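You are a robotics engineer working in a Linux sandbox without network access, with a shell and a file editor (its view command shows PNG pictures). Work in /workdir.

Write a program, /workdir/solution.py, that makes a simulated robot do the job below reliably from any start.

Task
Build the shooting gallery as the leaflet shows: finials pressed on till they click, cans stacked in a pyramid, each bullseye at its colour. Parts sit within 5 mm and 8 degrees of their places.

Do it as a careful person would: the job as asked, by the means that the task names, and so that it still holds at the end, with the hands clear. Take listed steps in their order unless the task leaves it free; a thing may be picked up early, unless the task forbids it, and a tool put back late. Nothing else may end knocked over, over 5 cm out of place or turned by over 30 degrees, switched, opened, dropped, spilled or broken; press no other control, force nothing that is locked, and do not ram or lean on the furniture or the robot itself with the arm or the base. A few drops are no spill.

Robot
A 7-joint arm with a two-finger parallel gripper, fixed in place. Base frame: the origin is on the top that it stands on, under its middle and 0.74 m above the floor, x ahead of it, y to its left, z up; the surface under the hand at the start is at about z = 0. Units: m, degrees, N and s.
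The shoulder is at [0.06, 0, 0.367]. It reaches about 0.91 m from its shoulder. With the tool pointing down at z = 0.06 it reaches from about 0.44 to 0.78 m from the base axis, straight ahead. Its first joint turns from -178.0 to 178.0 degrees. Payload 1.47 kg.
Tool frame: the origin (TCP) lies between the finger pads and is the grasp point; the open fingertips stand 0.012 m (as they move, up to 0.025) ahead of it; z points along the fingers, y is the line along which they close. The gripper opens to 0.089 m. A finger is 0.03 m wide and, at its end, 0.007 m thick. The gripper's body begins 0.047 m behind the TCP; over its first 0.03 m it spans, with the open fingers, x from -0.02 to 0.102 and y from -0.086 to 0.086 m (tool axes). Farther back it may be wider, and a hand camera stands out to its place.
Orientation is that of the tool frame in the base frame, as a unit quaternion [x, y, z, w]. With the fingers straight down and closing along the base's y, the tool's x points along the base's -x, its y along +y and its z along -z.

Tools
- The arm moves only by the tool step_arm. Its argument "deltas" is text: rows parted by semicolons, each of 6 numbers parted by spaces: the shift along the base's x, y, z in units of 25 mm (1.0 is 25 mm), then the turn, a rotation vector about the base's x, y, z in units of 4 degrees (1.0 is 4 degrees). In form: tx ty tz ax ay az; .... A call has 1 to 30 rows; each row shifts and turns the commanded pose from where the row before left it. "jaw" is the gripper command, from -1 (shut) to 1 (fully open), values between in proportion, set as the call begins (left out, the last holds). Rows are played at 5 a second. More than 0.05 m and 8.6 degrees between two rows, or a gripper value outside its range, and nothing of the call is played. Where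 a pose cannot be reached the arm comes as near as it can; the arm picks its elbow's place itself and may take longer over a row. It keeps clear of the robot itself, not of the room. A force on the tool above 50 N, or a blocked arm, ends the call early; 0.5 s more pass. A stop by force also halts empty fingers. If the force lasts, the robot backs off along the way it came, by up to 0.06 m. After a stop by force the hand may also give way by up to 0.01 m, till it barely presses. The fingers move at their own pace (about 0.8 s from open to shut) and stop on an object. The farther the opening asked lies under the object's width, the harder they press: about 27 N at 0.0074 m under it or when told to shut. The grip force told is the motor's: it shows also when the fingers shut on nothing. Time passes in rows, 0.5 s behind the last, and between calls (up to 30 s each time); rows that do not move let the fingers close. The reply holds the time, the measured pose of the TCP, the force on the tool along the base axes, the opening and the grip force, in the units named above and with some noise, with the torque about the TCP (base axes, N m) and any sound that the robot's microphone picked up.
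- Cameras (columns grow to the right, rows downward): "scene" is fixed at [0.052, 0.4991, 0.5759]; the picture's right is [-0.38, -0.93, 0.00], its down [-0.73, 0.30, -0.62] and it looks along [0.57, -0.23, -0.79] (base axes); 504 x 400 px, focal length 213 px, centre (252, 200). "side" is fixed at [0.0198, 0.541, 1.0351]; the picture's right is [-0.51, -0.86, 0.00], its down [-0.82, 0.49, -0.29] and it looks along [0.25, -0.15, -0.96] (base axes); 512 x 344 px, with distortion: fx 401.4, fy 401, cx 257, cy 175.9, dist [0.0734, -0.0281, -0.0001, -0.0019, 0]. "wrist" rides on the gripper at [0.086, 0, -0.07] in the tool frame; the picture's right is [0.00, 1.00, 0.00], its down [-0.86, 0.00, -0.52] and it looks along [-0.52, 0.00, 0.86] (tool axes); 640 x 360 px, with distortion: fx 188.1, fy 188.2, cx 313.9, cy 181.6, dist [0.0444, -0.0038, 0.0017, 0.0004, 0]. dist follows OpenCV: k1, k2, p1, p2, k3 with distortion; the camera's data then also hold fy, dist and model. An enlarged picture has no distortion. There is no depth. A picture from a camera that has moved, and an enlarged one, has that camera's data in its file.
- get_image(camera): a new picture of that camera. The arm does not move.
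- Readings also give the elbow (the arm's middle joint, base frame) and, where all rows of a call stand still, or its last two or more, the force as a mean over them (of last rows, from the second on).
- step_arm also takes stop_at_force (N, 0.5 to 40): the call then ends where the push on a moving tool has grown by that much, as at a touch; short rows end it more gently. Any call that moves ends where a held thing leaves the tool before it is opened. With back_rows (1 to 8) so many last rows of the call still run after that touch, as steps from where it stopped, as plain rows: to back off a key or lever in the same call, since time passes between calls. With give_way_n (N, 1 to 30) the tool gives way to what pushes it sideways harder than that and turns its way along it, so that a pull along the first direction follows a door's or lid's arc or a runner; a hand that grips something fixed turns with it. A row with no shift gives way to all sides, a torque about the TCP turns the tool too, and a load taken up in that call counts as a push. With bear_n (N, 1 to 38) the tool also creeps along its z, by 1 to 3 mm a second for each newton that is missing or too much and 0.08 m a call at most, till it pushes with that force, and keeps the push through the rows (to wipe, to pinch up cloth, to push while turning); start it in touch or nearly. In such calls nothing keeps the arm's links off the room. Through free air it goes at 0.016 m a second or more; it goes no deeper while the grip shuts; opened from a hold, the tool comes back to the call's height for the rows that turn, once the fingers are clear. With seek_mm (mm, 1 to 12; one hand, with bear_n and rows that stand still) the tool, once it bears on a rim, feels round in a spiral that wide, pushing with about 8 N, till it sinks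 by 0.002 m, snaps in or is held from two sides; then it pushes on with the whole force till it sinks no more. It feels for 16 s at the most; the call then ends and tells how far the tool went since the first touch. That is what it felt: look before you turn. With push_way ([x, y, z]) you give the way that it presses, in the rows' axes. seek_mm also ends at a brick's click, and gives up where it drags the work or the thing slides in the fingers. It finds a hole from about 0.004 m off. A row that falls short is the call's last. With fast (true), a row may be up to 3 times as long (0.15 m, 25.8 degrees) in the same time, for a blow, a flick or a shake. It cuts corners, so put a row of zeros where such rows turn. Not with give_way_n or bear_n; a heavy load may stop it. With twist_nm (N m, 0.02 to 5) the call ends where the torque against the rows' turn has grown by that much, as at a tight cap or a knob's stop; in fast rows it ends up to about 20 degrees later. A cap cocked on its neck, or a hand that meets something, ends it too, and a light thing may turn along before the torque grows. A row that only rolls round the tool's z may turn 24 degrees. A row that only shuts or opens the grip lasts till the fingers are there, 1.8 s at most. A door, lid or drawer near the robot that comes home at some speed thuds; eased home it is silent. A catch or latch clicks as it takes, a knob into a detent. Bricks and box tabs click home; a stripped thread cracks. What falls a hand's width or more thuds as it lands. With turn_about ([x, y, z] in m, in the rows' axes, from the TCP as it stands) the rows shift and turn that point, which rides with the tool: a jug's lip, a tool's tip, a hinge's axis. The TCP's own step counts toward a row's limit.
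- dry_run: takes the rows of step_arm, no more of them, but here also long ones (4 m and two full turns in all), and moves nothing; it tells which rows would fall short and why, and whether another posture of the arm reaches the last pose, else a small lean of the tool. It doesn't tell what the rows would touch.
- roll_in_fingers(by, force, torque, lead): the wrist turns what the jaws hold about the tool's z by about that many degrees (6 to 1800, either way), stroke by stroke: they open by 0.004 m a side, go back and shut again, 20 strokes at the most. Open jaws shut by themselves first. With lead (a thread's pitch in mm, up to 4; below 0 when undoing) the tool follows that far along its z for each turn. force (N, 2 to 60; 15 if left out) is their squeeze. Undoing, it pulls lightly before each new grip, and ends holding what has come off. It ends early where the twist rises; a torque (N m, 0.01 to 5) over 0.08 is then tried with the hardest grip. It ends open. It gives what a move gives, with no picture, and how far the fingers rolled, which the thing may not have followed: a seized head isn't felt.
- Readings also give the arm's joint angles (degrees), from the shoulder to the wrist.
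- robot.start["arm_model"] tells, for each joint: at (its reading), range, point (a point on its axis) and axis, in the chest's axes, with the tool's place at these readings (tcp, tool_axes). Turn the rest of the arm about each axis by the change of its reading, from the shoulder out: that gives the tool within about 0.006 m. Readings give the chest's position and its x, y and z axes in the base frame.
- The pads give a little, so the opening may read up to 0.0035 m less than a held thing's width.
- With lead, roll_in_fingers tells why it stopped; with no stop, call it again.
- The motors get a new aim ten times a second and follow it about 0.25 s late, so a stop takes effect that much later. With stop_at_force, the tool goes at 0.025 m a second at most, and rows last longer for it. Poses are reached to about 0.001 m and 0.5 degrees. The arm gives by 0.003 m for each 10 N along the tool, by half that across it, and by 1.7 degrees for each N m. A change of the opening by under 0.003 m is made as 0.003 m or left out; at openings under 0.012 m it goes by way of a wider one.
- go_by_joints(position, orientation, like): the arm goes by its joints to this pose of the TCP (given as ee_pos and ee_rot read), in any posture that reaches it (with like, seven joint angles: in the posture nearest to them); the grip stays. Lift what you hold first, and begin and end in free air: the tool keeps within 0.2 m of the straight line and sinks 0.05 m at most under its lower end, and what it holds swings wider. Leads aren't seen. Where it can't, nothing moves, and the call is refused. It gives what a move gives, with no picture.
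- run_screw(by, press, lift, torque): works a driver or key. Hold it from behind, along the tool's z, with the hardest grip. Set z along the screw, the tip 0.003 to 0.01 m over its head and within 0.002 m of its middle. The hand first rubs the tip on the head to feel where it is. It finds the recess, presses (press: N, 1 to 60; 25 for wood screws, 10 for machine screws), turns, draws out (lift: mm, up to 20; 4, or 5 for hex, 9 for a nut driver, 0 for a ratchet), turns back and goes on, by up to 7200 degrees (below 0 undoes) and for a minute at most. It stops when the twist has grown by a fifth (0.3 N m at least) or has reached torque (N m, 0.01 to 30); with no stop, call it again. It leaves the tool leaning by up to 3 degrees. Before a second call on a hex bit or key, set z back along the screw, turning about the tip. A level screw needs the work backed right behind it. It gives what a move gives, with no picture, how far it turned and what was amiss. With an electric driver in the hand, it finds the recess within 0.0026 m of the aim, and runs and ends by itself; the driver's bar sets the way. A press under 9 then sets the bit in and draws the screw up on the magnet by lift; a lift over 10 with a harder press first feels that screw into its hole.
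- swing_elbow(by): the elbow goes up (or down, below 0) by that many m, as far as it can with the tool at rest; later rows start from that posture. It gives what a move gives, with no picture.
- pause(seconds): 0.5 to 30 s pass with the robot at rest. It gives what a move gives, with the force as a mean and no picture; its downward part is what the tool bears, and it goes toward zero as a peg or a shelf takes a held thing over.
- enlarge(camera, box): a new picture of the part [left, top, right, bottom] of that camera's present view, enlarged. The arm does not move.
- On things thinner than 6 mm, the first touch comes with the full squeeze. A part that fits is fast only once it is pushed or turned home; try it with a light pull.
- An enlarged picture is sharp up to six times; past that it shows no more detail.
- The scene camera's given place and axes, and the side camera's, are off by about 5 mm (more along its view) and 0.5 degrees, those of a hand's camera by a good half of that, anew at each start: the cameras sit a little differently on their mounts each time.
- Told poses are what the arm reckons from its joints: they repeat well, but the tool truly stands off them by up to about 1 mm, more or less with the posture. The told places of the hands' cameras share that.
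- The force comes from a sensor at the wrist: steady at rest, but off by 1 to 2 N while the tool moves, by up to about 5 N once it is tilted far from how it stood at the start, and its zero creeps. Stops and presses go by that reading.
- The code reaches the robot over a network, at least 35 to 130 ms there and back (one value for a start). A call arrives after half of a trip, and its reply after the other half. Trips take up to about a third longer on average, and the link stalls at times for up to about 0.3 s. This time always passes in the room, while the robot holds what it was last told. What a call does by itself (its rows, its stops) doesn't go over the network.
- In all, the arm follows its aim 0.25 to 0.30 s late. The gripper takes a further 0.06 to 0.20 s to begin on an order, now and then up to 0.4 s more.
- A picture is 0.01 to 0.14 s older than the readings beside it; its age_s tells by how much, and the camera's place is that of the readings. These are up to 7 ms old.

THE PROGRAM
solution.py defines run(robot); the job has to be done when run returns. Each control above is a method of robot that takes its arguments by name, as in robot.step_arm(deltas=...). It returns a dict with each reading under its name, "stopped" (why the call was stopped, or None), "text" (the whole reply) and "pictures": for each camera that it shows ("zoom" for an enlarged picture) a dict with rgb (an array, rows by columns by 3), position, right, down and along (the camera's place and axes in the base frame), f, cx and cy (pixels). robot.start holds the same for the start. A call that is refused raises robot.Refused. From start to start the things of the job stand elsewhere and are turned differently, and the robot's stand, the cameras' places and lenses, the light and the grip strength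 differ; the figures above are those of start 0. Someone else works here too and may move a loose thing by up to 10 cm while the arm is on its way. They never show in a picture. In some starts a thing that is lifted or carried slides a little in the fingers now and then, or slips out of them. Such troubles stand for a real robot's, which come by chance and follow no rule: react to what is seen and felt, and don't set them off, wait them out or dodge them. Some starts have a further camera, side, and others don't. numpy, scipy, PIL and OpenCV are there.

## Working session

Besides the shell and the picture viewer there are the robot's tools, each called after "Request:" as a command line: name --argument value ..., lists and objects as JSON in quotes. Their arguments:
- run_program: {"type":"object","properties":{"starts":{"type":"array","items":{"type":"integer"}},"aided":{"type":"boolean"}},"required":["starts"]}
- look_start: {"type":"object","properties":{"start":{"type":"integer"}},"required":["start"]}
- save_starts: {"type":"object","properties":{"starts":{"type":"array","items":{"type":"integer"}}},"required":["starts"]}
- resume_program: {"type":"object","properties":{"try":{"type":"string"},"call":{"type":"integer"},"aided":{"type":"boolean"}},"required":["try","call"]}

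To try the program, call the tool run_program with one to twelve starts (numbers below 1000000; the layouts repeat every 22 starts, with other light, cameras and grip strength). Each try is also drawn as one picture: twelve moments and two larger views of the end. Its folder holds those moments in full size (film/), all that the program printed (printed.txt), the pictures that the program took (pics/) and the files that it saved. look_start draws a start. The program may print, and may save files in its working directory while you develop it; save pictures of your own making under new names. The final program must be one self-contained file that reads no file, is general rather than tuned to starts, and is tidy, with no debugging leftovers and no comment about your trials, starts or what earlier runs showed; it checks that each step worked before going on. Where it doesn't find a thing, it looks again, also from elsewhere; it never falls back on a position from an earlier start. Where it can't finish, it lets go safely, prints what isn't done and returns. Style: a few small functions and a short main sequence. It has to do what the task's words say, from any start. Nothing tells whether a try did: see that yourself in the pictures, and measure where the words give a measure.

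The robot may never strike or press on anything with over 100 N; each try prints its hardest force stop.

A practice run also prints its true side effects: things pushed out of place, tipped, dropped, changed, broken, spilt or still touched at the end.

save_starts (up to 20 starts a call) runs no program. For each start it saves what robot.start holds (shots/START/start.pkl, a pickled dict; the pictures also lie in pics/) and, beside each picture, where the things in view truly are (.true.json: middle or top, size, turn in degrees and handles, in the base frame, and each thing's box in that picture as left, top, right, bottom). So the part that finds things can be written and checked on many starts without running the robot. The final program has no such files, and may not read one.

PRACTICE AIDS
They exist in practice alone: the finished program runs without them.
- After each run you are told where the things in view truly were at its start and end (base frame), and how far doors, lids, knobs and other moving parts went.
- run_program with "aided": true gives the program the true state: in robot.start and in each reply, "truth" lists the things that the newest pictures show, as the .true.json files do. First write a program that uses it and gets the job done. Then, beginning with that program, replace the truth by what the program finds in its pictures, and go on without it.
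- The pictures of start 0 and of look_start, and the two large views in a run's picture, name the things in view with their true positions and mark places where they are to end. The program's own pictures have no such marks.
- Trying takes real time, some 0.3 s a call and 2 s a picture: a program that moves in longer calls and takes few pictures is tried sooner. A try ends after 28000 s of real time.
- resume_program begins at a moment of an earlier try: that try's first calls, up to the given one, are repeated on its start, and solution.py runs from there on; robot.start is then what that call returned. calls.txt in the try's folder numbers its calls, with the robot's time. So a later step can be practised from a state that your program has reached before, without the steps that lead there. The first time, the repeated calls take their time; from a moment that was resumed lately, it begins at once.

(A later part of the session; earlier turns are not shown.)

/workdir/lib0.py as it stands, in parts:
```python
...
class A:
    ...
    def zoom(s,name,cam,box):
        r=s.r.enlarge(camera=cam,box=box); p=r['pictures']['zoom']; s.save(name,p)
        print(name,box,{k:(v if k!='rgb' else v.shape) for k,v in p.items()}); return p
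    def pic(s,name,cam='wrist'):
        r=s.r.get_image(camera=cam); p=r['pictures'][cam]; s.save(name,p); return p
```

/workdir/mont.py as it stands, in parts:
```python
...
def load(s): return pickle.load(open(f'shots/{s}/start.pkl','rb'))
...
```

```bash
cd /workdir/runs/003_start0; ls . pics film; cut -c1-900 printed.txt | head -20; cat calls.txt | head -30
```

```text
.:
calls.txt
film
film.png
pics
printed.txt
s_base.pkl
s_base.png
s_leaf.pkl
s_leaf.png
solution.py
w0.pkl
w0.png
w0_0.pkl
w0_0.png
w0_1.pkl
w0_1.png
w0_2.pkl
w0_2.png
w0_3.pkl
w0_3.png
w0_4.pkl
w0_4.png
w0_5.pkl
w0_5.png
w1.pkl
w1.png
w1_0.pkl
w1_0.png
w1_1.pkl
w1_1.png
w2.pkl
w2.png
w2_0.pkl
w2_0.png
w2_1.pkl
w2_1.png
w3.pkl
w3.png
w3_0.pkl
w3_0.png
w3_1.pkl
w3_1.png

film:
00_0s.png
01_0s.png
02_0s.png
03_6s.png
04_6s.png
05_6s.png
06_6s.png
07_6s.png
08_6s.png
09_11s.png
10_11s.png
11_11s.png

pics:
000_scene.json
000_scene.png
000_side.json
000_side.png
000_wrist.json
000_wrist.png
001_zoom.json
001_zoom.png
002_zoom.json
002_zoom.png
004_wrist.json
004_wrist.png
005_zoom.json
005_zoom.png
006_zoom.json
006_zoom.png
007_zoom.json
007_zoom.png
008_zoom.json
008_zoom.png
009_zoom.json
009_zoom.png
010_zoom.json
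010_zoom.png
012_wrist.json
012_wrist.png
013_zoom.json
013_zoom.png
014_zoom.json
014_zoom.png
017_wrist.json
017_wrist.png
018_zoom.json
018_zoom.png
019_zoom.json
019_zoom.png
022_wrist.json
022_wrist.png
023_zoom.json
023_zoom.png
024_zoom.json
024_zoom.png
[{'name': 'grooved post', 'centre': [0.423, 0.605, 0.086], 'size': [0.024, 0.028, 0.149], 'yaw': -90.0, 'tilt': 0, 'foot_top_z': [0.011, 0.16]}, {'name': 'grooved post', 'centre': [0.423, 0.185, 0.086], 'size': [0.024, 0.028, 0.149], 'yaw': 90.0, 'tilt': 0, 'foot_top_z': [0.011, 0.16]}, {'name': 'green back slat', 'centre': [0.41, 0.395, 0.029], 'size': [0.229, 0.006, 0.036], 'yaw': -90.0, 'tilt': 0, 'foot_top_z': [0.011, 0.047]}, {'name': 'teal back slat', 'centre': [0.313, 0.73, 0.029], 'size': [0.229, 0.006, 0.036], 'yaw': 0.0, 'tilt': 0, 'foot_top_z': [0.011, 0.047]}, {'name': 'blue back slat', 'centre': [0.45, 0.395, 0.029], 'size': [0.229, 0.006, 0.036], 'yaw': -90.0, 'tilt': 0, 'foot_top_z': [0.011, 0.047]}, {'name': 'red roof beam', 'centre': [0.313, 0.06, 0.017], 'size': [0.28, 0.028, 0.012], 'yaw': 0.0, 'tilt': 0, 'foot_top_z': [0.011, 0.023]}, {'name': 'yellow bullseye', 'cent
s_leaf [120, 90, 290, 230] {'position': array([0.052 , 0.4991, 0.5759]), 'right': array([-0.3794, -0.9252,  0.    ]), 'down': array([-0.7283,  0.2986, -0.6168]), 'along': array([ 0.5707, -0.234 , -0.7871]), 'f': 609.2, 'cx': 386.3, 'cy': 314.3, 'age_s': 0.07, 'rgb': (400, 504, 3)}
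s_base [180, 200, 330, 320] {'position': array([0.052 , 0.4991, 0.5759]), 'right': array([-0.3794, -0.9252,  0.    ]), 'down': array([-0.7283,  0.2986, -0.6168]), 'along': array([ 0.5707, -0.234 , -0.7871]), 'f': 710.7, 'cx': 242.0, 'cy': 0.0, 'age_s': 0.067, 'rgb': (400, 504, 3)}
go [0.43  0.395 0.3  ] -> t: 1.7 | ee_pos: [0.4307, 0.3944, 0.2999] | ee_rot: [0.0, 1.0, -0.001, 0.0] | wrist_force: [0.2, -0.2, -0.3] | torque: [0.03, 0.02, 0.0] | opening: 0.0888 | finger_force: 0.1 | joint angles: [26.6, 16.1, 22.6, 102.5, -6.9, 62.9, -128.4] | elbow: [0.165, 0.0748, 0.6349] | joints allow a turn about the tool's z of: [310.0, -50.0] | chest position: [0.0002, -0.0001, 0.3669] | chest axes: [[1.0, 0.0001, 0.0], [-0.0001, 1.0, 0.0], [0.0, 0.0, 1.0]] []
w0_0 [200, 130, 440, 265] {'position': array([0.3435, 0.3956, 0.3697]), 'right': array([-1.7e-03,  1.0e+00,  9.0e-04]), 'down': array([0.8565, 0.0011, 0.5162]), 'along': array([ 0.5162,  0.0017, -0.8565]), 'f': 503.4, 'cx': 304.7, 'cy': 137.6, 'age_s': 0.043, 'rgb': (358, 640, 3)}
w0_1 [200, 200, 440, 335] {'position': array([0.3435, 0.3955, 0.3697]), 'right': array([-0.0017,  1.    ,  0.0013]), 'down': array([0.8565, 0.0009, 0.5163]), 'along': array([ 0.5163,  0.002 , -0.8565]), 'f': 510.6, 'cx': 304.3, 'cy': -47.2, 'age_s': 0.053, 'rgb': (358, 640, 3)}
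w0_2 [200, 130, 320, 200] {'position': array([0.3436, 0.3953, 0.3697]), 'right': array([-0.0015,  1.    ,  0.0014]), 'down': array([8.565e-01, 6.000e-04, 5.162e-01]), 'along': array([ 0.5162,  0.002 , -0.8565]), 'f': 965.5, 'cx': 592.2, 'cy': 264.0, 'age_s': 0.035, 'rgb': (358, 640, 3)}
w0_3 [320, 130, 440, 200] {'position': array([0.3436, 0.3952, 0.3697]), 'right': array([-0.0014,  1.    ,  0.0015]), 'down': array([8.565e-01, 5.000e-04, 5.162e-01]), 'along': array([ 0.5162,  0.002 , -0.8565]), 'f': 965.5, 'cx': -13.1, 'cy': 264.0, 'age_s': 0.045, 'rgb': (358, 640, 3)}
w0_4 [200, 190, 320, 260] {'position': array([0.3436, 0.3952, 0.3697]), 'right': array([-0.0012,  1.    ,  0.0015]), 'down': array([8.565e-01, 4.000e-04, 5.162e-01]), 'along': array([ 0.5163,  0.0019, -0.8565]), 'f': 971.0, 'cx': 593.7, 'cy': -42.3, 'age_s': 0.031, 'rgb': (358, 640, 3)}
w0_5 [320, 190, 440, 260] {'position': array([0.3436, 0.3953, 0.3697]), 'right': array([-0.0011,  1.    ,  0.0015]), 'down': array([8.565e-01, 2.000e-04, 5.163e-01]), 'along': array([ 0.5163,  0.0018, -0.8565]), 'f': 969.9, 'cx': -14.6, 'cy': -41.8, 'age_s': 0.051, 'rgb': (358, 640, 3)}
go [0.3   0.395 0.2  ] -> t: 4.2 | ee_pos: [0.2998, 0.3949, 0.2004] | ee_rot: [0.0, 1.0, 0.0, 0.001] | wrist_force: [-0.4, 0.3, 0.1] | torque: [-0.05, -0.06, -0.01] | opening: 0.0888 | finger_force: 0.1 | joint angles: [31.8, 10.2, 27.3, 128.5, -7.0, 42.6, -116.1] | elbow: [0.1301, 0.0719, 0.6471] | joints allow a turn about the tool's z of: [300.0, -60.0] | chest position: [0.0002, -0.0001, 0.3669] | chest axes: [[1.0, 0.0, 0.0], [0.0, 1.0, 0.0], [0.0, 0.0, 1.0]] []
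w1_0 [160, 0, 480, 180] {'position': array([0.213 , 0.3955, 0.2704]), 'right': array([-0.0016,  1.    ,  0.0012]), 'down': array([8.561e-01, 7.000e-04, 5.168e-01]), 'along': array([ 0.5168,  0.0018, -0.8561]), 'f': 386.6, 'cx': 308.6, 'cy': 361.5, 'age_s': 0.033, 'rgb': (358, 640, 3)}
w1_1 [160, 100, 480, 280] {'position': array([0.2131, 0.3955, 0.2704]), 'right': array([-0.0014,  1.    ,  0.0011]), 'down': array([8.563e-01, 6.000e-04, 5.164e-01]), 'along': array([ 0.5164,  0.0017, -0.8563]), 'f': 378.6, 'cx': 308.9, 'cy': 163.0, 'age_s': 0.04, 'rgb': (358, 640, 3)}
go [0.28 0.62 0.2 ] -> t: 6.4 | ee_pos: [0.2804, 0.6204, 0.1997] | ee_rot: [0.0, 1.0, -0.002, 0.0] | wrist_force: [-0.1, 0.0, 0.2] | torque: [0.02, -0.03, -0.01] | opening: 0.0888 | finger_force: 0.1 | joint angles: [54.4, 47.5, 24.8, 72.4, -20.1, 64.4, -99.3] | elbow: [0.187, 0.215, 0.5299] | joints allow a turn about the tool's z of: [300.0, -80.0] | chest position: [0.0002, -0.0001, 0.3669] | chest axes: [[1.0, 0.0, 0.0], [0.0, 1.0, 0.0], [0.0, 0.0, 1.0]] []
w2_0 [160, 0, 480, 180] {'position': array([0.193 , 0.6206, 0.2695]), 'right': array([-1.5e-03,  1.0e+00,  3.0e-04]), 'down': array([0.8564, 0.0011, 0.5162]), 'along': array([ 0.5162,  0.001 , -0.8564]), 'f': 386.6, 'cx': 308.6, 'cy': 361.5, 'age_s': 0.042, 'rgb': (358, 640, 3)}
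w2_1 [160, 100, 480, 280] {'position': array([0.193 , 0.6205, 0.2694]), 'right': array([-1.6e-03,  1.0e+00,  7.0e-04]), 'down': array([0.8562, 0.001 , 0.5165]), 'along': array([ 0.5165,  0.0014, -0.8562]), 'f': 378.6, 'cx': 308.9, 'cy': 163.0, 'age_s': 0.041, 'rgb': (358, 640, 3)}
go [0.3   0.395 0.25 ] -> t: 8.6 | ee_pos: [0.3002, 0.3943, 0.2498] | ee_rot: [-0.001, 1.0, 0.005, -0.002] | wrist_force: [0.2, 0.1, -0.1] | torque: [-0.03, 0.03, -0.01] | opening: 0.0888 | finger_force: 0.2 | joint angles: [30.0, 4.2, 28.9, 126.1, -2.0, 49.8, -120.0] | elbow: [0.1058, 0.0561, 0.6561] | joints allow a turn about the tool's z of: [290.0, -50.0] | chest position: [0.0002, -0.0001, 0.3669] | chest axes: [[1.0, 0.0, 0.0], [0.0, 1.0, 0.0], [0.0, 0.0, 1.0]] []
go [0.3  0.17 0.22] -> t: 10.4 | ee_pos: [0.2996, 0.1703, 0.22] | ee_rot: [0.002, 1.0, 0.001, 0.001] | wrist_force: [0.3, -0.1, -0.3] | torque: [0.01, 0.04, -0.01] | opening: 0.0888 | finger_force: 0.1 | joint angles: [23.7, -26.2, 12.5, 160.5, 7.7, 45.3, -150.2] | elbow: [-0.0209, -0.0231, 0.6531] | joints allow a turn about the tool's z of: [210.0, -80.0] | chest position: [0.0002, -0.0001, 0.3669] | chest axes: [[1.0, 0.0, 0.0], [0.0, 1.0, 0.0], [0.0, 0.0, 1.0]] []
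w3_0 [160, 0, 480, 180] {'position': array([0.2127, 0.1715, 0.2896]), 'right': array([ 4.4e-03,  1.0e+00, -6.0e-04]), 'down': array([ 0.8558, -0.0036,  0.5173]), 'along': array([ 0.5173, -0.0028, -0.8558]), 'f': 386.6, 'cx': 308.6, 'cy': 361.5, 'age_s': 0.036, 'rgb': (358, 640, 3)}
w3_1 [160, 100, 480, 280] {'position': array([0.2128, 0.1716, 0.2896]), 'right': array([ 0.0045,  1.    , -0.0011]), 'down': array([ 0.8559, -0.0034,  0.5172]), 'along': array([ 0.5172, -0.0033, -0.8559]), 'f': 378.6, 'cx': 308.9, 'cy': 163.0, 'age_s': 0.056, 'rgb': (358, 640, 3)}
1 0.1 s enlarge
2 0.2 s enlarge
3 1.7 s step_arm
4 1.8 s get_image
5 1.9 s enlarge
6 2.0 s enlarge
7 2.2 s enlarge
8 2.3 s enlarge
9 2.4 s enlarge
10 2.5 s enlarge
11 4.2 s step_arm
12 4.3 s get_image
13 4.4 s enlarge
14 4.5 s enlarge
15 6.4 s step_arm
16 6.5 s get_image
17 6.7 s enlarge
18 6.8 s enlarge
19 8.6 s step_arm
20 10.4 s step_arm
21 10.5 s get_image
22 10.7 s enlarge
23 10.8 s enlarge
```

View /workdir/runs/003_start0/film.png

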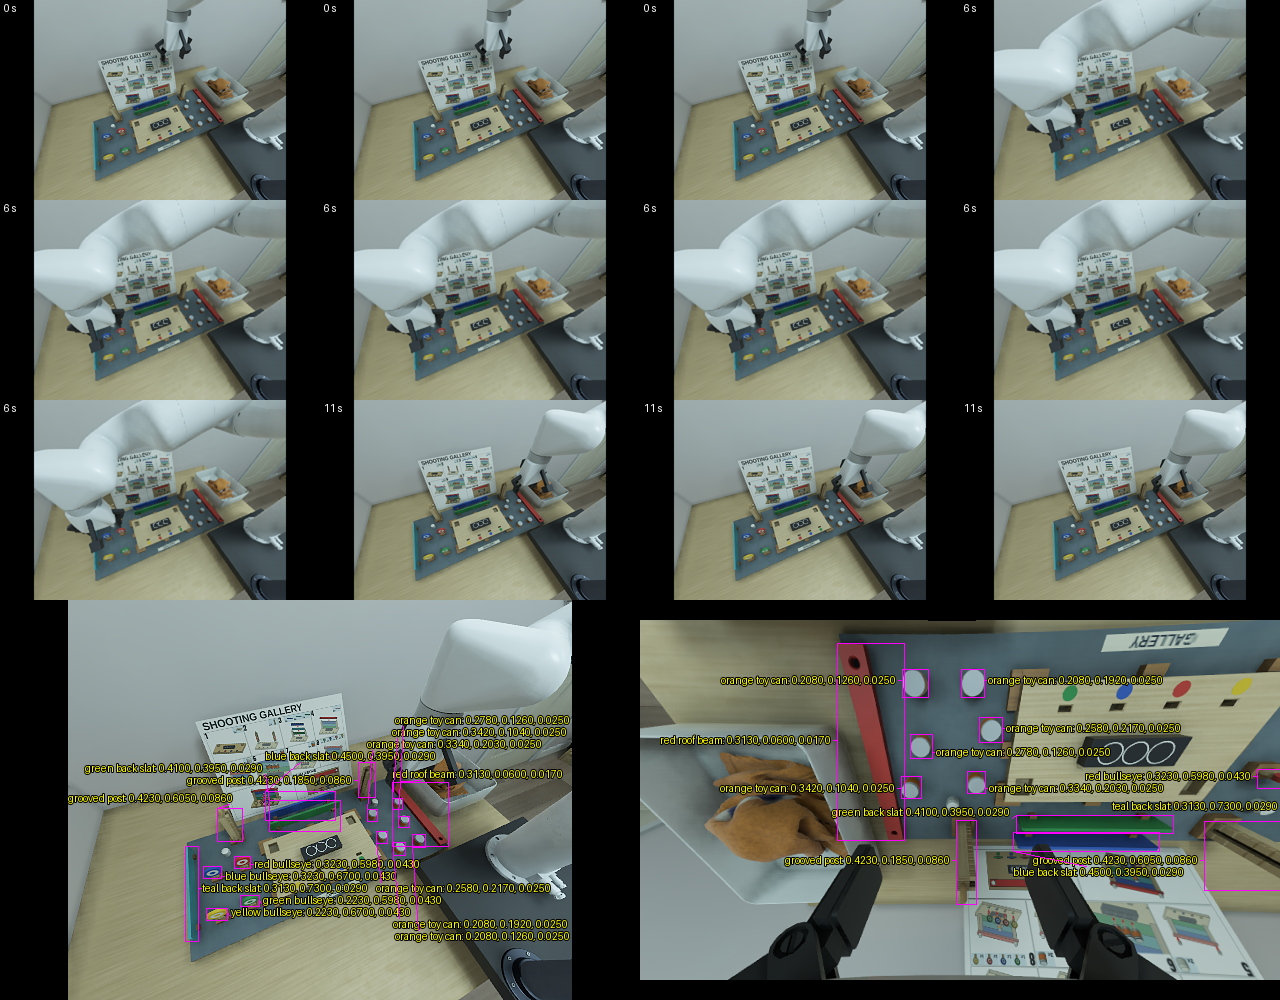

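```bash
cd /workdir/runs/003_start0; python3 -c "
import cv2,numpy as np
r=lambda n:cv2.imread(n+'.png')
f=lambda n:cv2.resize(r(n)[::-1,::-1],None,fx=1.5,fy=1.5,interpolation=cv2.INTER_CUBIC)
cv2.imwrite('/workdir/v/a.png',np.vstack([np.hstack([f('w0_1'),f('w0_0')]),np.hstack([f('w0_5'),f('w0_4')]),np.hstack([f('w0_3'),f('w0_2')])]))
cv2.imwrite('/workdir/v/b.png',np.vstack([np.hstack([f('w1_1'),f('w1_0')]),np.hstack([f('w2_1'),f('w2_0')]),np.hstack([f('w3_1'),f('w3_0')])]))
"
```

```text
(no output)
```

View /workdir/v/a.png

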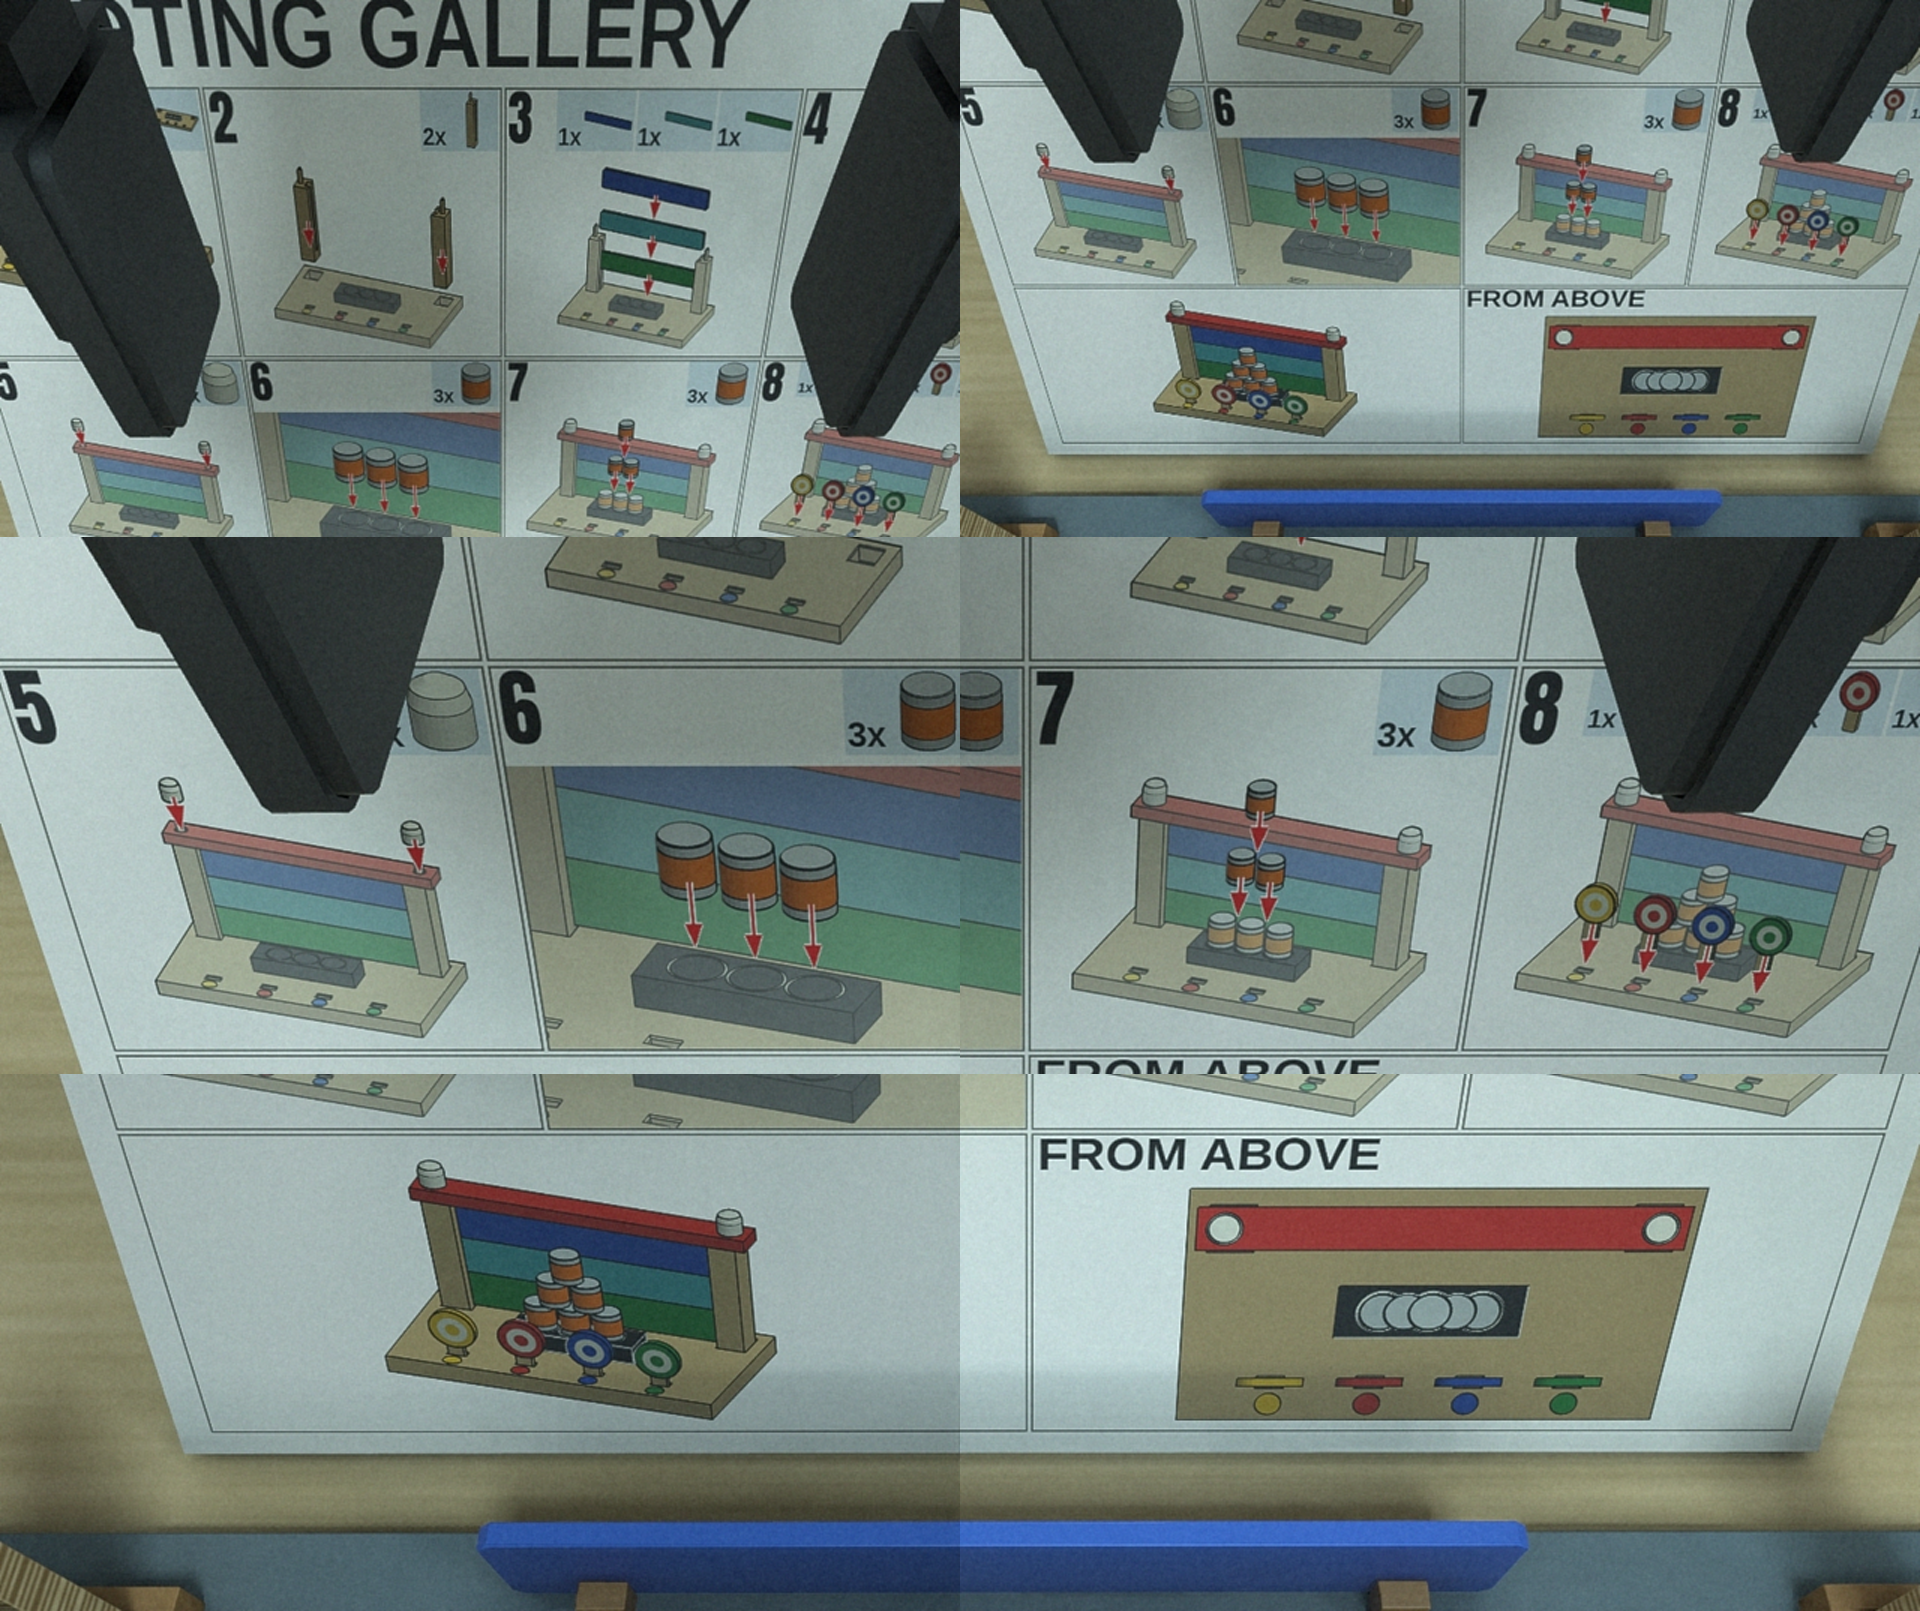

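View /workdir/v/b.png

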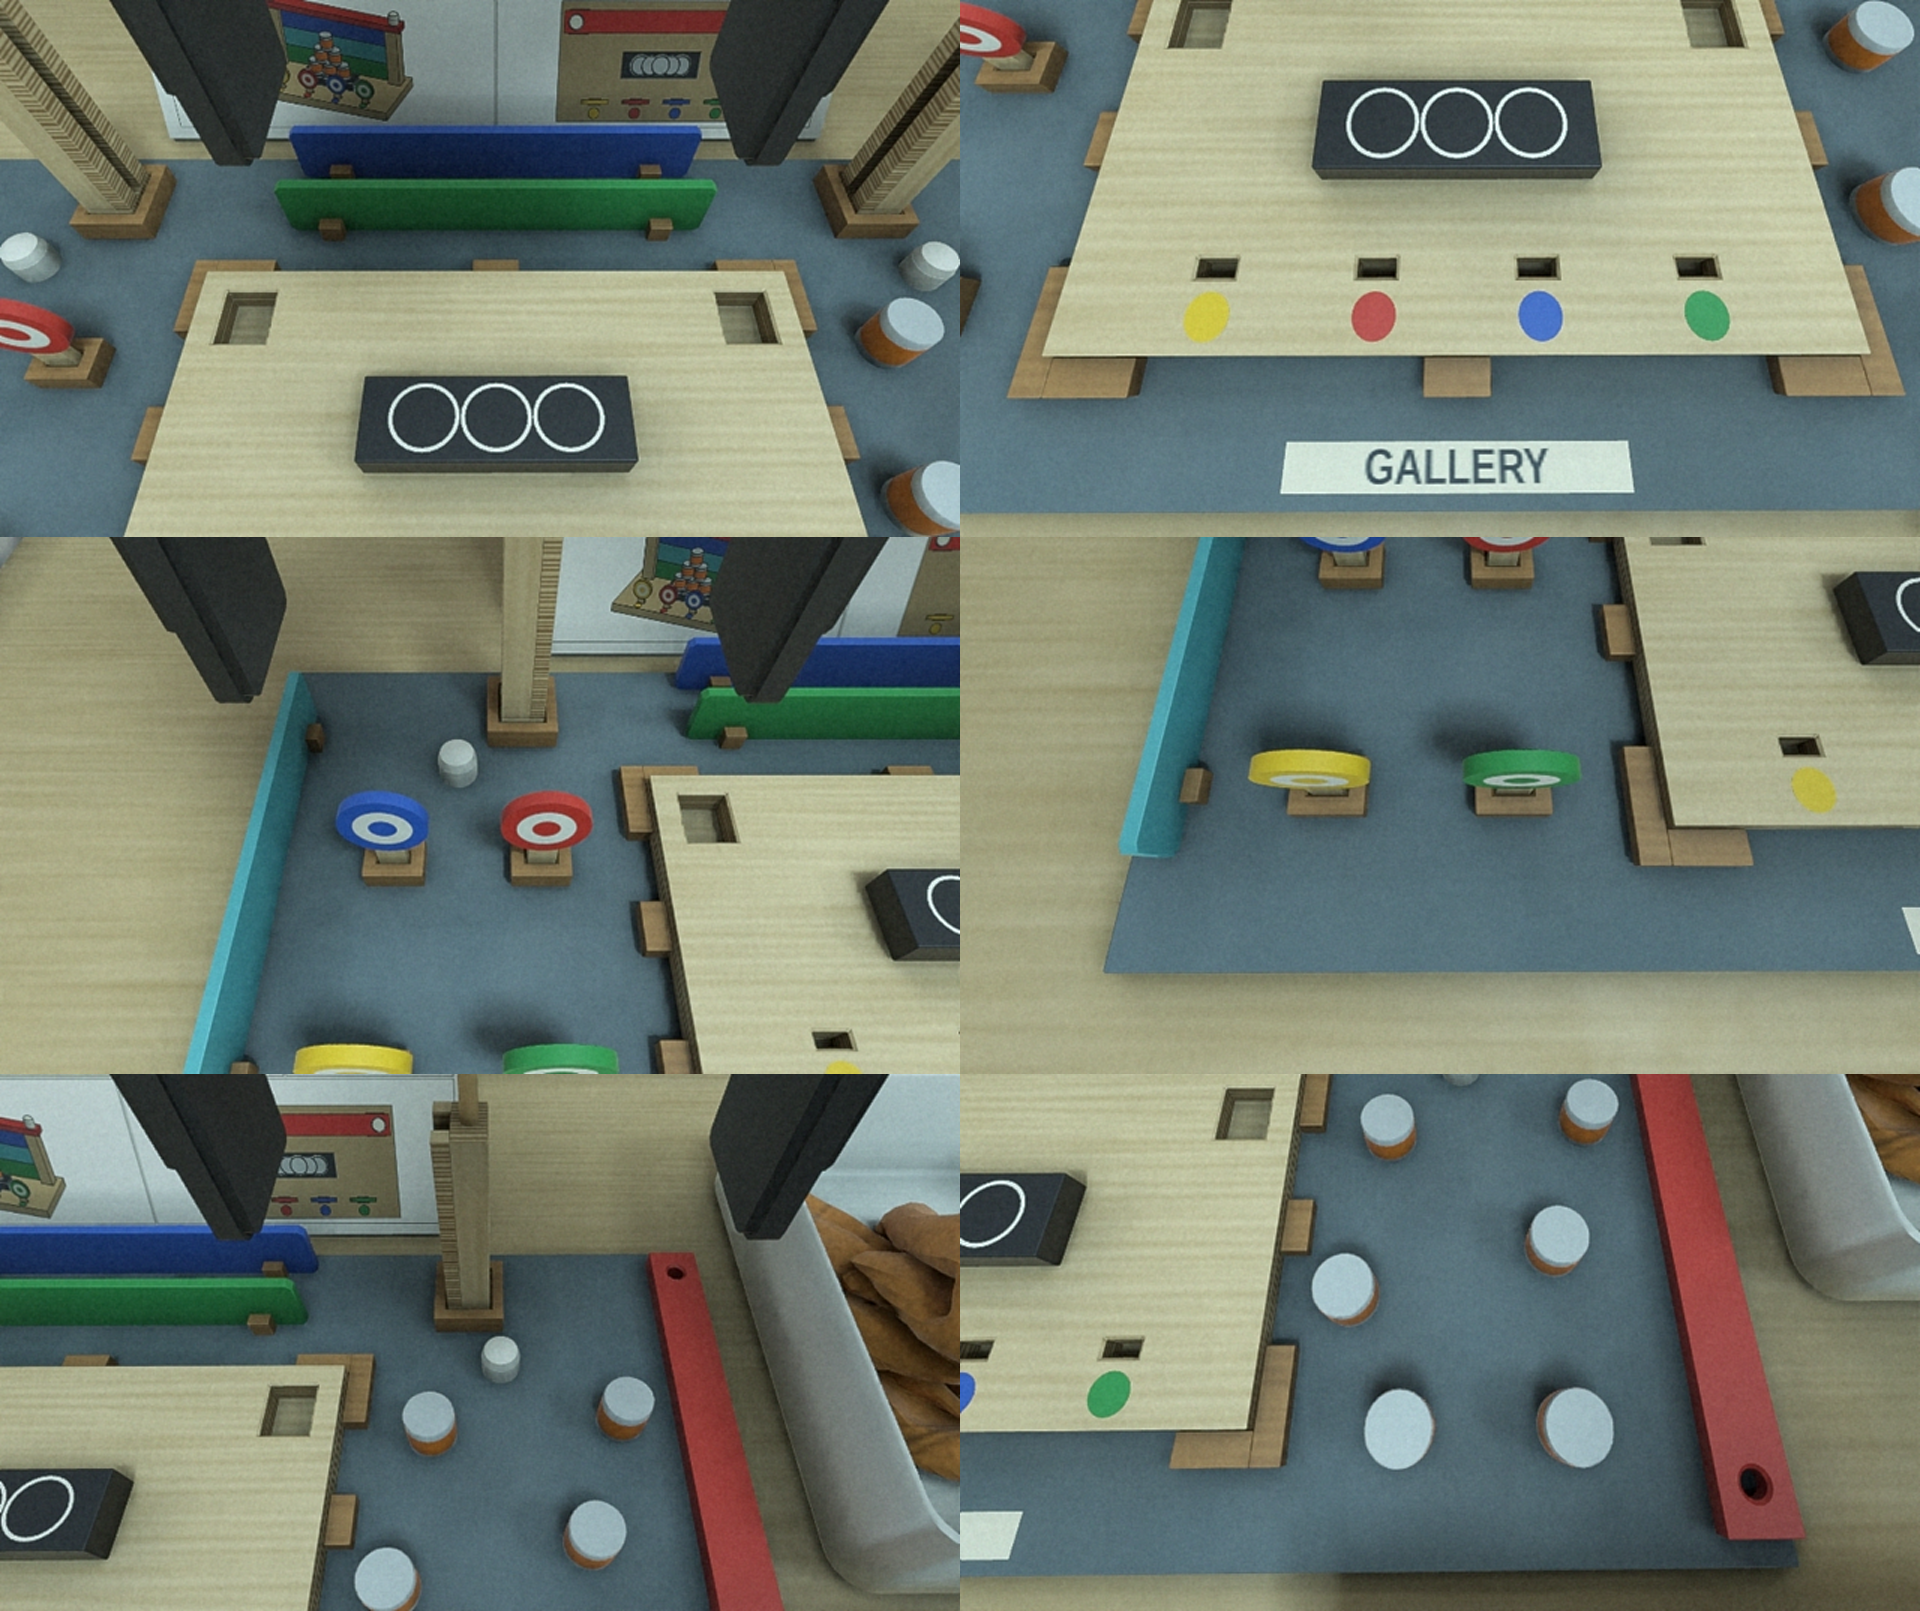

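```bash
cd /workdir; python3 - <<'E'
import pickle,numpy as np
for s in range(0,20,3):
    d=pickle.load(open(f'shots/{s}/start.pkl','rb')); w=d['pictures']['wrist']
    from scipy.spatial.transform import Rotation as Rot
    R=Rot.from_quat(d['ee_rot']).as_matrix()
    print(s,w['f'],w['fy'],w['cx'],w['cy'],w['dist'],(R.T@(w['position']-d['ee_pos'])).round(4),(R.T@w['along']).round(3),(R.T@w['right']).round(3), 'dist' in d['pictures']['scene'])
E
cat lib0.py > solution.py; cat >> solution.py <<'E'
def run(robot):
    a=A(robot)
    def P(t,r): 
        print(t,r['t'],r['ee_pos'],r['ee_rot'],r['wrist_force'],r['opening'],r['finger_force'],r['stopped']); a.last=r
    def S(rows,**k):
        r=robot.step_arm(deltas=rows,**k); P(rows[:30]+str(k),r); return r
    P('start',robot.start)
    S('-1.6 1 -0.4 0 0 0;'*3+'-1.6 1 -0.4 0 0 0')
    for i in range(4): P('pause',robot.pause(seconds=0.5))
    S('0 0 0 0 0 0')
    for i in range(5): S('0.02 0 0 0 0 0')
    P('pause',robot.pause(seconds=1))
    S('1.6 0 0 0 0 0'); S('-1.6 0 0 0 0 0'); S('1.6 0 0 0 0 0'); S('-1.6 0 0 0 0 0')
    P('pause',robot.pause(seconds=1))
    r=S(';'.join(['0 0 0 0 0 -2']*10))
    print(r['text'],list(r))
    for i in range(3): P('pause',robot.pause(seconds=0.5))
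    for j in [0.5,0,-0.5,-0.8,-1,1]:
        S('0 0 0 0 0 0',jaw=j); a.pic('j%.1f'%j); a.zoom('jz%.1f'%j,'wrist',[200,160,430,290])
    r=robot.dry_run(deltas='20 0 -8 0 0 0'); print(r['text'],list(r))
    r=robot.dry_run(deltas='-5 -10 -8 0 0 0'); print(r['text'],list(r))
    r=robot.dry_run(deltas='0 0 -2 0 0 0'); print(r['text'],list(r))
    r=robot.get_image(camera='wrist'); print(r['text'],list(r))
    r=robot.enlarge(camera='wrist',box=[300,100,340,130]); print(r['text'],list(r),r['pictures']['zoom']['f'],r['pictures']['zoom']['rgb'].shape)
    r=robot.enlarge(camera='wrist',box=[200,20,300,300]); print(r['pictures']['zoom']['f'],r['pictures']['zoom']['rgb'].shape)
    try: r=robot.enlarge(camera='wrist',box=[-20.5,20.3,100.2,80.9]); print(r['pictures']['zoom']['f'],r['pictures']['zoom']['rgb'].shape)
    except robot.Refused as e: print(e)
E
```

```text
0 188.1 188.2 313.9 181.6 [ 0.0444 -0.0038  0.0017  0.0004  0.    ] [ 0.0863  0.0006 -0.0699] [-0.516  0.002  0.856] [ 0.001  1.    -0.001] False
3 188.1 188.2 313.9 181.6 [ 0.0444 -0.0038  0.0017  0.0004  0.    ] [ 0.0856 -0.0001 -0.0701] [-0.516  0.001  0.857] [-0.     1.    -0.001] False
6 188.1 188.2 313.9 181.6 [ 0.0444 -0.0038  0.0017  0.0004  0.    ] [ 0.0872 -0.0006 -0.0701] [-0.516 -0.     0.856] [-0.  1.  0.] False
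9 188.1 188.2 313.9 181.6 [ 0.0444 -0.0038  0.0017  0.0004  0.    ] [ 0.0852  0.0004 -0.0702] [-0.517 -0.002  0.856] [-0.001  1.     0.002] False
12 188.1 188.2 313.9 181.6 [ 0.0444 -0.0038  0.0017  0.0004  0.    ] [ 0.0868  0.0005 -0.0701] [-0.515  0.001  0.857] [ 0.002  1.    -0.001] False
15 188.1 188.2 313.9 181.6 [ 0.0444 -0.0038  0.0017  0.0004  0.    ] [ 0.087   0.0008 -0.0699] [-0.518 -0.     0.855] [0.001 1.    0.001] False
18 188.1 188.2 313.9 181.6 [ 0.0444 -0.0038  0.0017  0.0004  0.    ] [ 0.0856  0.0004 -0.0701] [-0.516  0.001  0.857] [-0.001  1.    -0.001] False
```

Request:
run_program --starts '[0]'

```text
start 0: the program ran to its end; ended at 35 s after 46 calls; force stops 0; side effects: none; picture: runs/004_start0/film.png
truly, at the start (base frame, m): grooved post middle [0.423, 0.605, 0.086], turned -90.0 degrees; grooved post middle [0.423, 0.185, 0.086], turned 90.0 degrees; green back slat middle [0.41, 0.395, 0.029], turned -90.0 degrees; teal back slat middle [0.313, 0.73, 0.029], turned 0.0 degrees; blue back slat middle [0.45, 0.395, 0.029], turned -90.0 degrees; red roof beam middle [0.313, 0.06, 0.017], turned 0.0 degrees; yellow bullseye middle [0.223, 0.67, 0.043], turned -90.0 degrees; red bullseye middle [0.323, 0.598, 0.043], turned -90.0 degrees; blue bullseye middle [0.323, 0.67, 0.043], turned -90.0 degrees; green bullseye middle [0.223, 0.598, 0.043], turned -90.0 degrees; orange toy can middle [0.334, 0.203, 0.025], turned -13.0 degrees; orange toy can middle [0.342, 0.104, 0.025], turned -89.0 degrees; orange toy can middle [0.258, 0.217, 0.025], turned 163.0 degrees; orange toy can middle [0.278, 0.126, 0.025], turned -90.0 degrees; orange toy can middle [0.208, 0.192, 0.025], turned -90.0 degrees; orange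 toy can middle [0.208, 0.126, 0.025], turned -90.0 degrees
truly, at the end (base frame, m): grooved post middle [0.423, 0.605, 0.086], turned -90.0 degrees; grooved post middle [0.423, 0.185, 0.086], turned 90.0 degrees; green back slat middle [0.41, 0.395, 0.029], turned -90.0 degrees; teal back slat middle [0.313, 0.73, 0.029], turned 0.0 degrees; blue back slat middle [0.45, 0.395, 0.029], turned -90.0 degrees; red roof beam middle [0.313, 0.06, 0.017], turned 0.0 degrees; yellow bullseye middle [0.223, 0.67, 0.043], turned -90.0 degrees; red bullseye middle [0.323, 0.598, 0.043], turned -90.0 degrees; blue bullseye middle [0.323, 0.67, 0.043], turned -90.0 degrees; green bullseye middle [0.223, 0.598, 0.043], turned -90.0 degrees; orange toy can middle [0.334, 0.203, 0.025], turned -13.0 degrees; orange toy can middle [0.342, 0.104, 0.025], turned -89.0 degrees; orange toy can middle [0.258, 0.217, 0.025], turned 163.0 degrees; orange toy can middle [0.278, 0.126, 0.025], turned -90.0 degrees; orange toy can middle [0.208, 0.192, 0.025], turned -90.0 degrees; orange toy can middle [0.208, 0.126, 0.025], turned -90.0 degrees
6,  0.1749, -0.0016]), 'down': array([ 0.1507, -0.8431,  0.5163]), 'along': array([ 0.089 , -0.5086, -0.8564]), 'f': 526.0, 'cx': 317.2, 'cy': 60.3, 'age_s': 0.033, 'rgb': (358, 640, 3)}
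0 0 0 0 0 0{'jaw': -0.5} 29.4 [0.3079, 0.3626, 0.2632] [0.643, 0.766, -0.001, 0.0] [0.2, 0.1, 0.0] 0.0219 0.1 None
jz-0.5 [200, 160, 430, 290] {'position': array([0.2925, 0.4481, 0.3334]), 'right': array([ 0.9846,  0.1749, -0.0016]), 'down': array([ 0.1507, -0.8431,  0.5163]), 'along': array([ 0.089 , -0.5086, -0.8564]), 'f': 526.0, 'cx': 317.2, 'cy': 60.3, 'age_s': 0.044, 'rgb': (358, 640, 3)}
0 0 0 0 0 0{'jaw': -0.8} 31.0 [0.3079, 0.3626, 0.2632] [0.643, 0.766, -0.001, 0.0] [0.3, 0.0, -0.2] 0.0081 0.0 None
jz-0.8 [200, 160, 430, 290] {'position': array([0.2925, 0.4481, 0.3334]), 'right': array([ 0.9846,  0.1749, -0.0016]), 'down': array([ 0.1506, -0.8431,  0.5162]), 'along': array([ 0.089 , -0.5086, -0.8564]), 'f': 526.0, 'cx': 317.2, 'cy': 60.3, 'age_s': 0.032, 'rgb': (358, 640, 3)}
0 0 0 0 0 0{'jaw': -1} 32.3 [0.3079, 0.3626, 0.2632] [0.643, 0.766, -0.001, 0.0] [0.2, -0.1, 0.1] 0.0 22.2 None
jz-1.0 [200, 160, 430, 290] {'position': array([0.2925, 0.4481, 0.3334]), 'right': array([ 0.9846,  0.1748, -0.0016]), 'down': array([ 0.1505, -0.8432,  0.5162]), 'along': array([ 0.0889, -0.5085, -0.8564]), 'f': 526.0, 'cx': 317.2, 'cy': 60.3, 'age_s': 0.051, 'rgb': (358, 640, 3)}
0 0 0 0 0 0{'jaw': 1} 34.4 [0.3079, 0.3626, 0.2631] [0.643, 0.766, -0.001, 0.0] [0.0, 0.1, 0.1] 0.0888 0.0 None
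jz1.0 [200, 160, 430, 290] {'position': array([0.2926, 0.4481, 0.3333]), 'right': array([ 0.9846,  0.1746, -0.0016]), 'down': array([ 0.1504, -0.8432,  0.5161]), 'along': array([ 0.0888, -0.5085, -0.8565]), 'f': 526.0, 'cx': 317.2, 'cy': 60.3, 'age_s': 0.056, 'rgb': (358, 640, 3)}
would fall short: row 1 (row 1: the arm is stretched; short by 0.129 m and 0.0 degrees; no clear posture reaches the last pose from here) ['stopped', 'text', 'would fall short', 'pictures']
would fall short: row 1 (row 1: the arm would meet the robot's body; short by 0.046 m and 0.0 degrees; no clear posture reaches the last pose from here) ['stopped', 'text', 'would fall short', 'pictures']
every row is in reach ['stopped', 'text', 'every row is in reach', 'pictures']
taken ['stopped', 'text', 'taken', 'pictures']
12.10 times; it has an f, cx and cy of its own ['stopped', 'text', '12.10 times; it has an f, cx and cy of its own', 'pictures'] 2276.9 (358, 640, 3)
246.4 (358, 640, 3)
-20.5 is not a number from 0 to 640
```

```bash
cd /workdir; cat $(ls -d runs/* | tail -1)/printed.txt | grep -v "^jz" | cut -c1-600
```

```text
start 0.0 [0.4648, 0.2627, 0.3031] [0.0, 1.0, 0.0, 0.0] [0.0, 0.0, 0.0] 0.0888 0.1 None
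-1.6 1 -0.4 0 0 0;-1.6 1 -0.4 {} 2.2 [0.3062, 0.3618, 0.2629] [0.0, 1.0, 0.0, 0.0] [0.2, 0.1, 0.1] 0.0888 0.1 None
pause 3.3 [0.3061, 0.3619, 0.2629] [0.0, 1.0, 0.0, 0.0] [0.0, 0.0, 0.0] 0.0888 0.0 None
pause 4.5 [0.3061, 0.3619, 0.2629] [0.0, 1.0, 0.0, 0.0] [0.2, 0.0, 0.1] 0.0888 0.1 None
pause 5.6 [0.3061, 0.3619, 0.2629] [0.0, 1.0, 0.0, 0.0] [0.1, -0.1, 0.1] 0.0888 0.0 None
pause 6.7 [0.3061, 0.3619, 0.2629] [0.0, 1.0, 0.0, 0.0] [0.1, 0.1, 0.0] 0.0888 0.0 None
0 0 0 0 0 0{} 8.3 [0.305, 0.3625, 0.2628] [-0.001, 1.0, 0.0, 0.0] [0.1, 0.1, 0.2] 0.0888 0.0 None
0.02 0 0 0 0 0{} 9.2 [0.3052, 0.3625, 0.2628] [0.0, 1.0, 0.0, 0.0] [0.0, 0.1, 0.0] 0.0888 0.1 None
0.02 0 0 0 0 0{} 10.0 [0.3063, 0.3619, 0.2627] [0.0, 1.0, 0.0, 0.0] [0.2, 0.2, 0.0] 0.0888 0.1 None
0.02 0 0 0 0 0{} 10.8 [0.3062, 0.362, 0.2627] [0.0, 1.0, 0.0, 0.0] [0.0, 0.3, 0.0] 0.0888 0.1 None
0.02 0 0 0 0 0{} 11.8 [0.3071, 0.3628, 0.2626] [-0.001, 1.0, 0.0, 0.0] [-0.1, 0.1, -0.2] 0.0888 0.0 None
0.02 0 0 0 0 0{} 12.7 [0.3076, 0.3626, 0.2626] [0.0, 1.0, 0.0, 0.0] [-0.1, 0.1, -0.1] 0.0888 0.2 None
pause 14.3 [0.3076, 0.3626, 0.2626] [0.0, 1.0, 0.0, 0.0] [0.2, 0.1, -0.2] 0.0888 0.1 None
1.6 0 0 0 0 0{} 15.2 [0.3475, 0.3621, 0.2627] [-0.001, 1.0, 0.0, -0.001] [0.0, 0.0, -0.1] 0.0888 0.0 None
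-1.6 0 0 0 0 0{} 16.0 [0.3079, 0.3622, 0.2631] [0.0, 1.0, 0.0, 0.001] [0.0, -0.1, 0.1] 0.0888 0.1 None
1.6 0 0 0 0 0{} 16.8 [0.3478, 0.3621, 0.2629] [-0.001, 1.0, 0.0, -0.001] [0.1, 0.0, -0.3] 0.0888 0.0 None
-1.6 0 0 0 0 0{} 17.7 [0.307, 0.3626, 0.2624] [0.0, 1.0, 0.0, 0.001] [-0.1, 0.0, 0.1] 0.0888 0.1 None
pause 19.3 [0.3077, 0.3626, 0.2625] [0.0, 1.0, 0.0, 0.0] [0.1, 0.1, 0.2] 0.0888 0.0 None
0 0 0 0 0 -2;0 0 0 0 0 -2;0 0 {} 21.9 [0.3079, 0.3625, 0.2633] [0.644, 0.765, -0.001, 0.0] [0.1, -0.1, 0.0] 0.0888 0.1 None
t: 21.9
ee_pos: [0.3079, 0.3625, 0.2633]
ee_rot: [0.644, 0.765, -0.001, 0.0]
wrist_force: [0.1, -0.1, 0.0]
torque: [0.01, 0.02, 0.0]
opening: 0.0888
finger_force: 0.1
joint angles: [26.4, -1.4, 29.1, 129.4, 0.9, 51.9, -44.9]
elbow: [0.0831, 0.0401, 0.661]
joints allow a turn about the tool's z of: [220.0, -130.0]
chest position: [0.0002, -0.0001, 0.3669]
chest axes: [[1.0, 0.0, 0.0], [0.0, 1.0, 0.0], [0.0, 0.0, 1.0]] ['stopped', 'text', 't', 'ee_pos', 'ee_rot', 'wrist_force', 'torque', 'opening', 'finger_force', 'joint angles', 'elbow', "joints allow a turn about the tool's z of", 'chest position', 'chest axes', 'pictures']
pause 23.0 [0.3079, 0.3626, 0.2634] [0.643, 0.766, -0.001, 0.0] [0.2, 0.0, -0.2] 0.0888 0.0 None
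pause 24.1 [0.3079, 0.3626, 0.2634] [0.643, 0.766, -0.001, 0.0] [0.0, 0.1, 0.0] 0.0888 0.0 None
pause 25.2 [0.3079, 0.3626, 0.2634] [0.643, 0.766, -0.001, 0.0] [0.2, 0.1, 0.1] 0.0888 0.1 None
0 0 0 0 0 0{'jaw': 0.5} 26.5 [0.3079, 0.3626, 0.2633] [0.643, 0.766, -0.001, 0.0] [0.2, 0.1, 0.1] 0.0669 0.0 None
0 0 0 0 0 0{'jaw': 0} 28.0 [0.3079, 0.3626, 0.2633] [0.643, 0.766, -0.001, 0.0] [0.1, -0.1, 0.1] 0.0441 0.1 None
0 0 0 0 0 0{'jaw': -0.5} 29.4 [0.3079, 0.3626, 0.2632] [0.643, 0.766, -0.001, 0.0] [0.2, 0.1, 0.0] 0.0219 0.1 None
0 0 0 0 0 0{'jaw': -0.8} 31.0 [0.3079, 0.3626, 0.2632] [0.643, 0.766, -0.001, 0.0] [0.3, 0.0, -0.2] 0.0081 0.0 None
0 0 0 0 0 0{'jaw': -1} 32.3 [0.3079, 0.3626, 0.2632] [0.643, 0.766, -0.001, 0.0] [0.2, -0.1, 0.1] 0.0 22.2 None
0 0 0 0 0 0{'jaw': 1} 34.4 [0.3079, 0.3626, 0.2631] [0.643, 0.766, -0.001, 0.0] [0.0, 0.1, 0.1] 0.0888 0.0 None
would fall short: row 1 (row 1: the arm is stretched; short by 0.129 m and 0.0 degrees; no clear posture reaches the last pose from here) ['stopped', 'text', 'would fall short', 'pictures']
would fall short: row 1 (row 1: the arm would meet the robot's body; short by 0.046 m and 0.0 degrees; no clear posture reaches the last pose from here) ['stopped', 'text', 'would fall short', 'pictures']
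every row is in reach ['stopped', 'text', 'every row is in reach', 'pictures']
taken ['stopped', 'text', 'taken', 'pictures']
12.10 times; it has an f, cx and cy of its own ['stopped', 'text', '12.10 times; it has an f, cx and cy of its own', 'pictures'] 2276.9 (358, 640, 3)
246.4 (358, 640, 3)
-20.5 is not a number from 0 to 640
```

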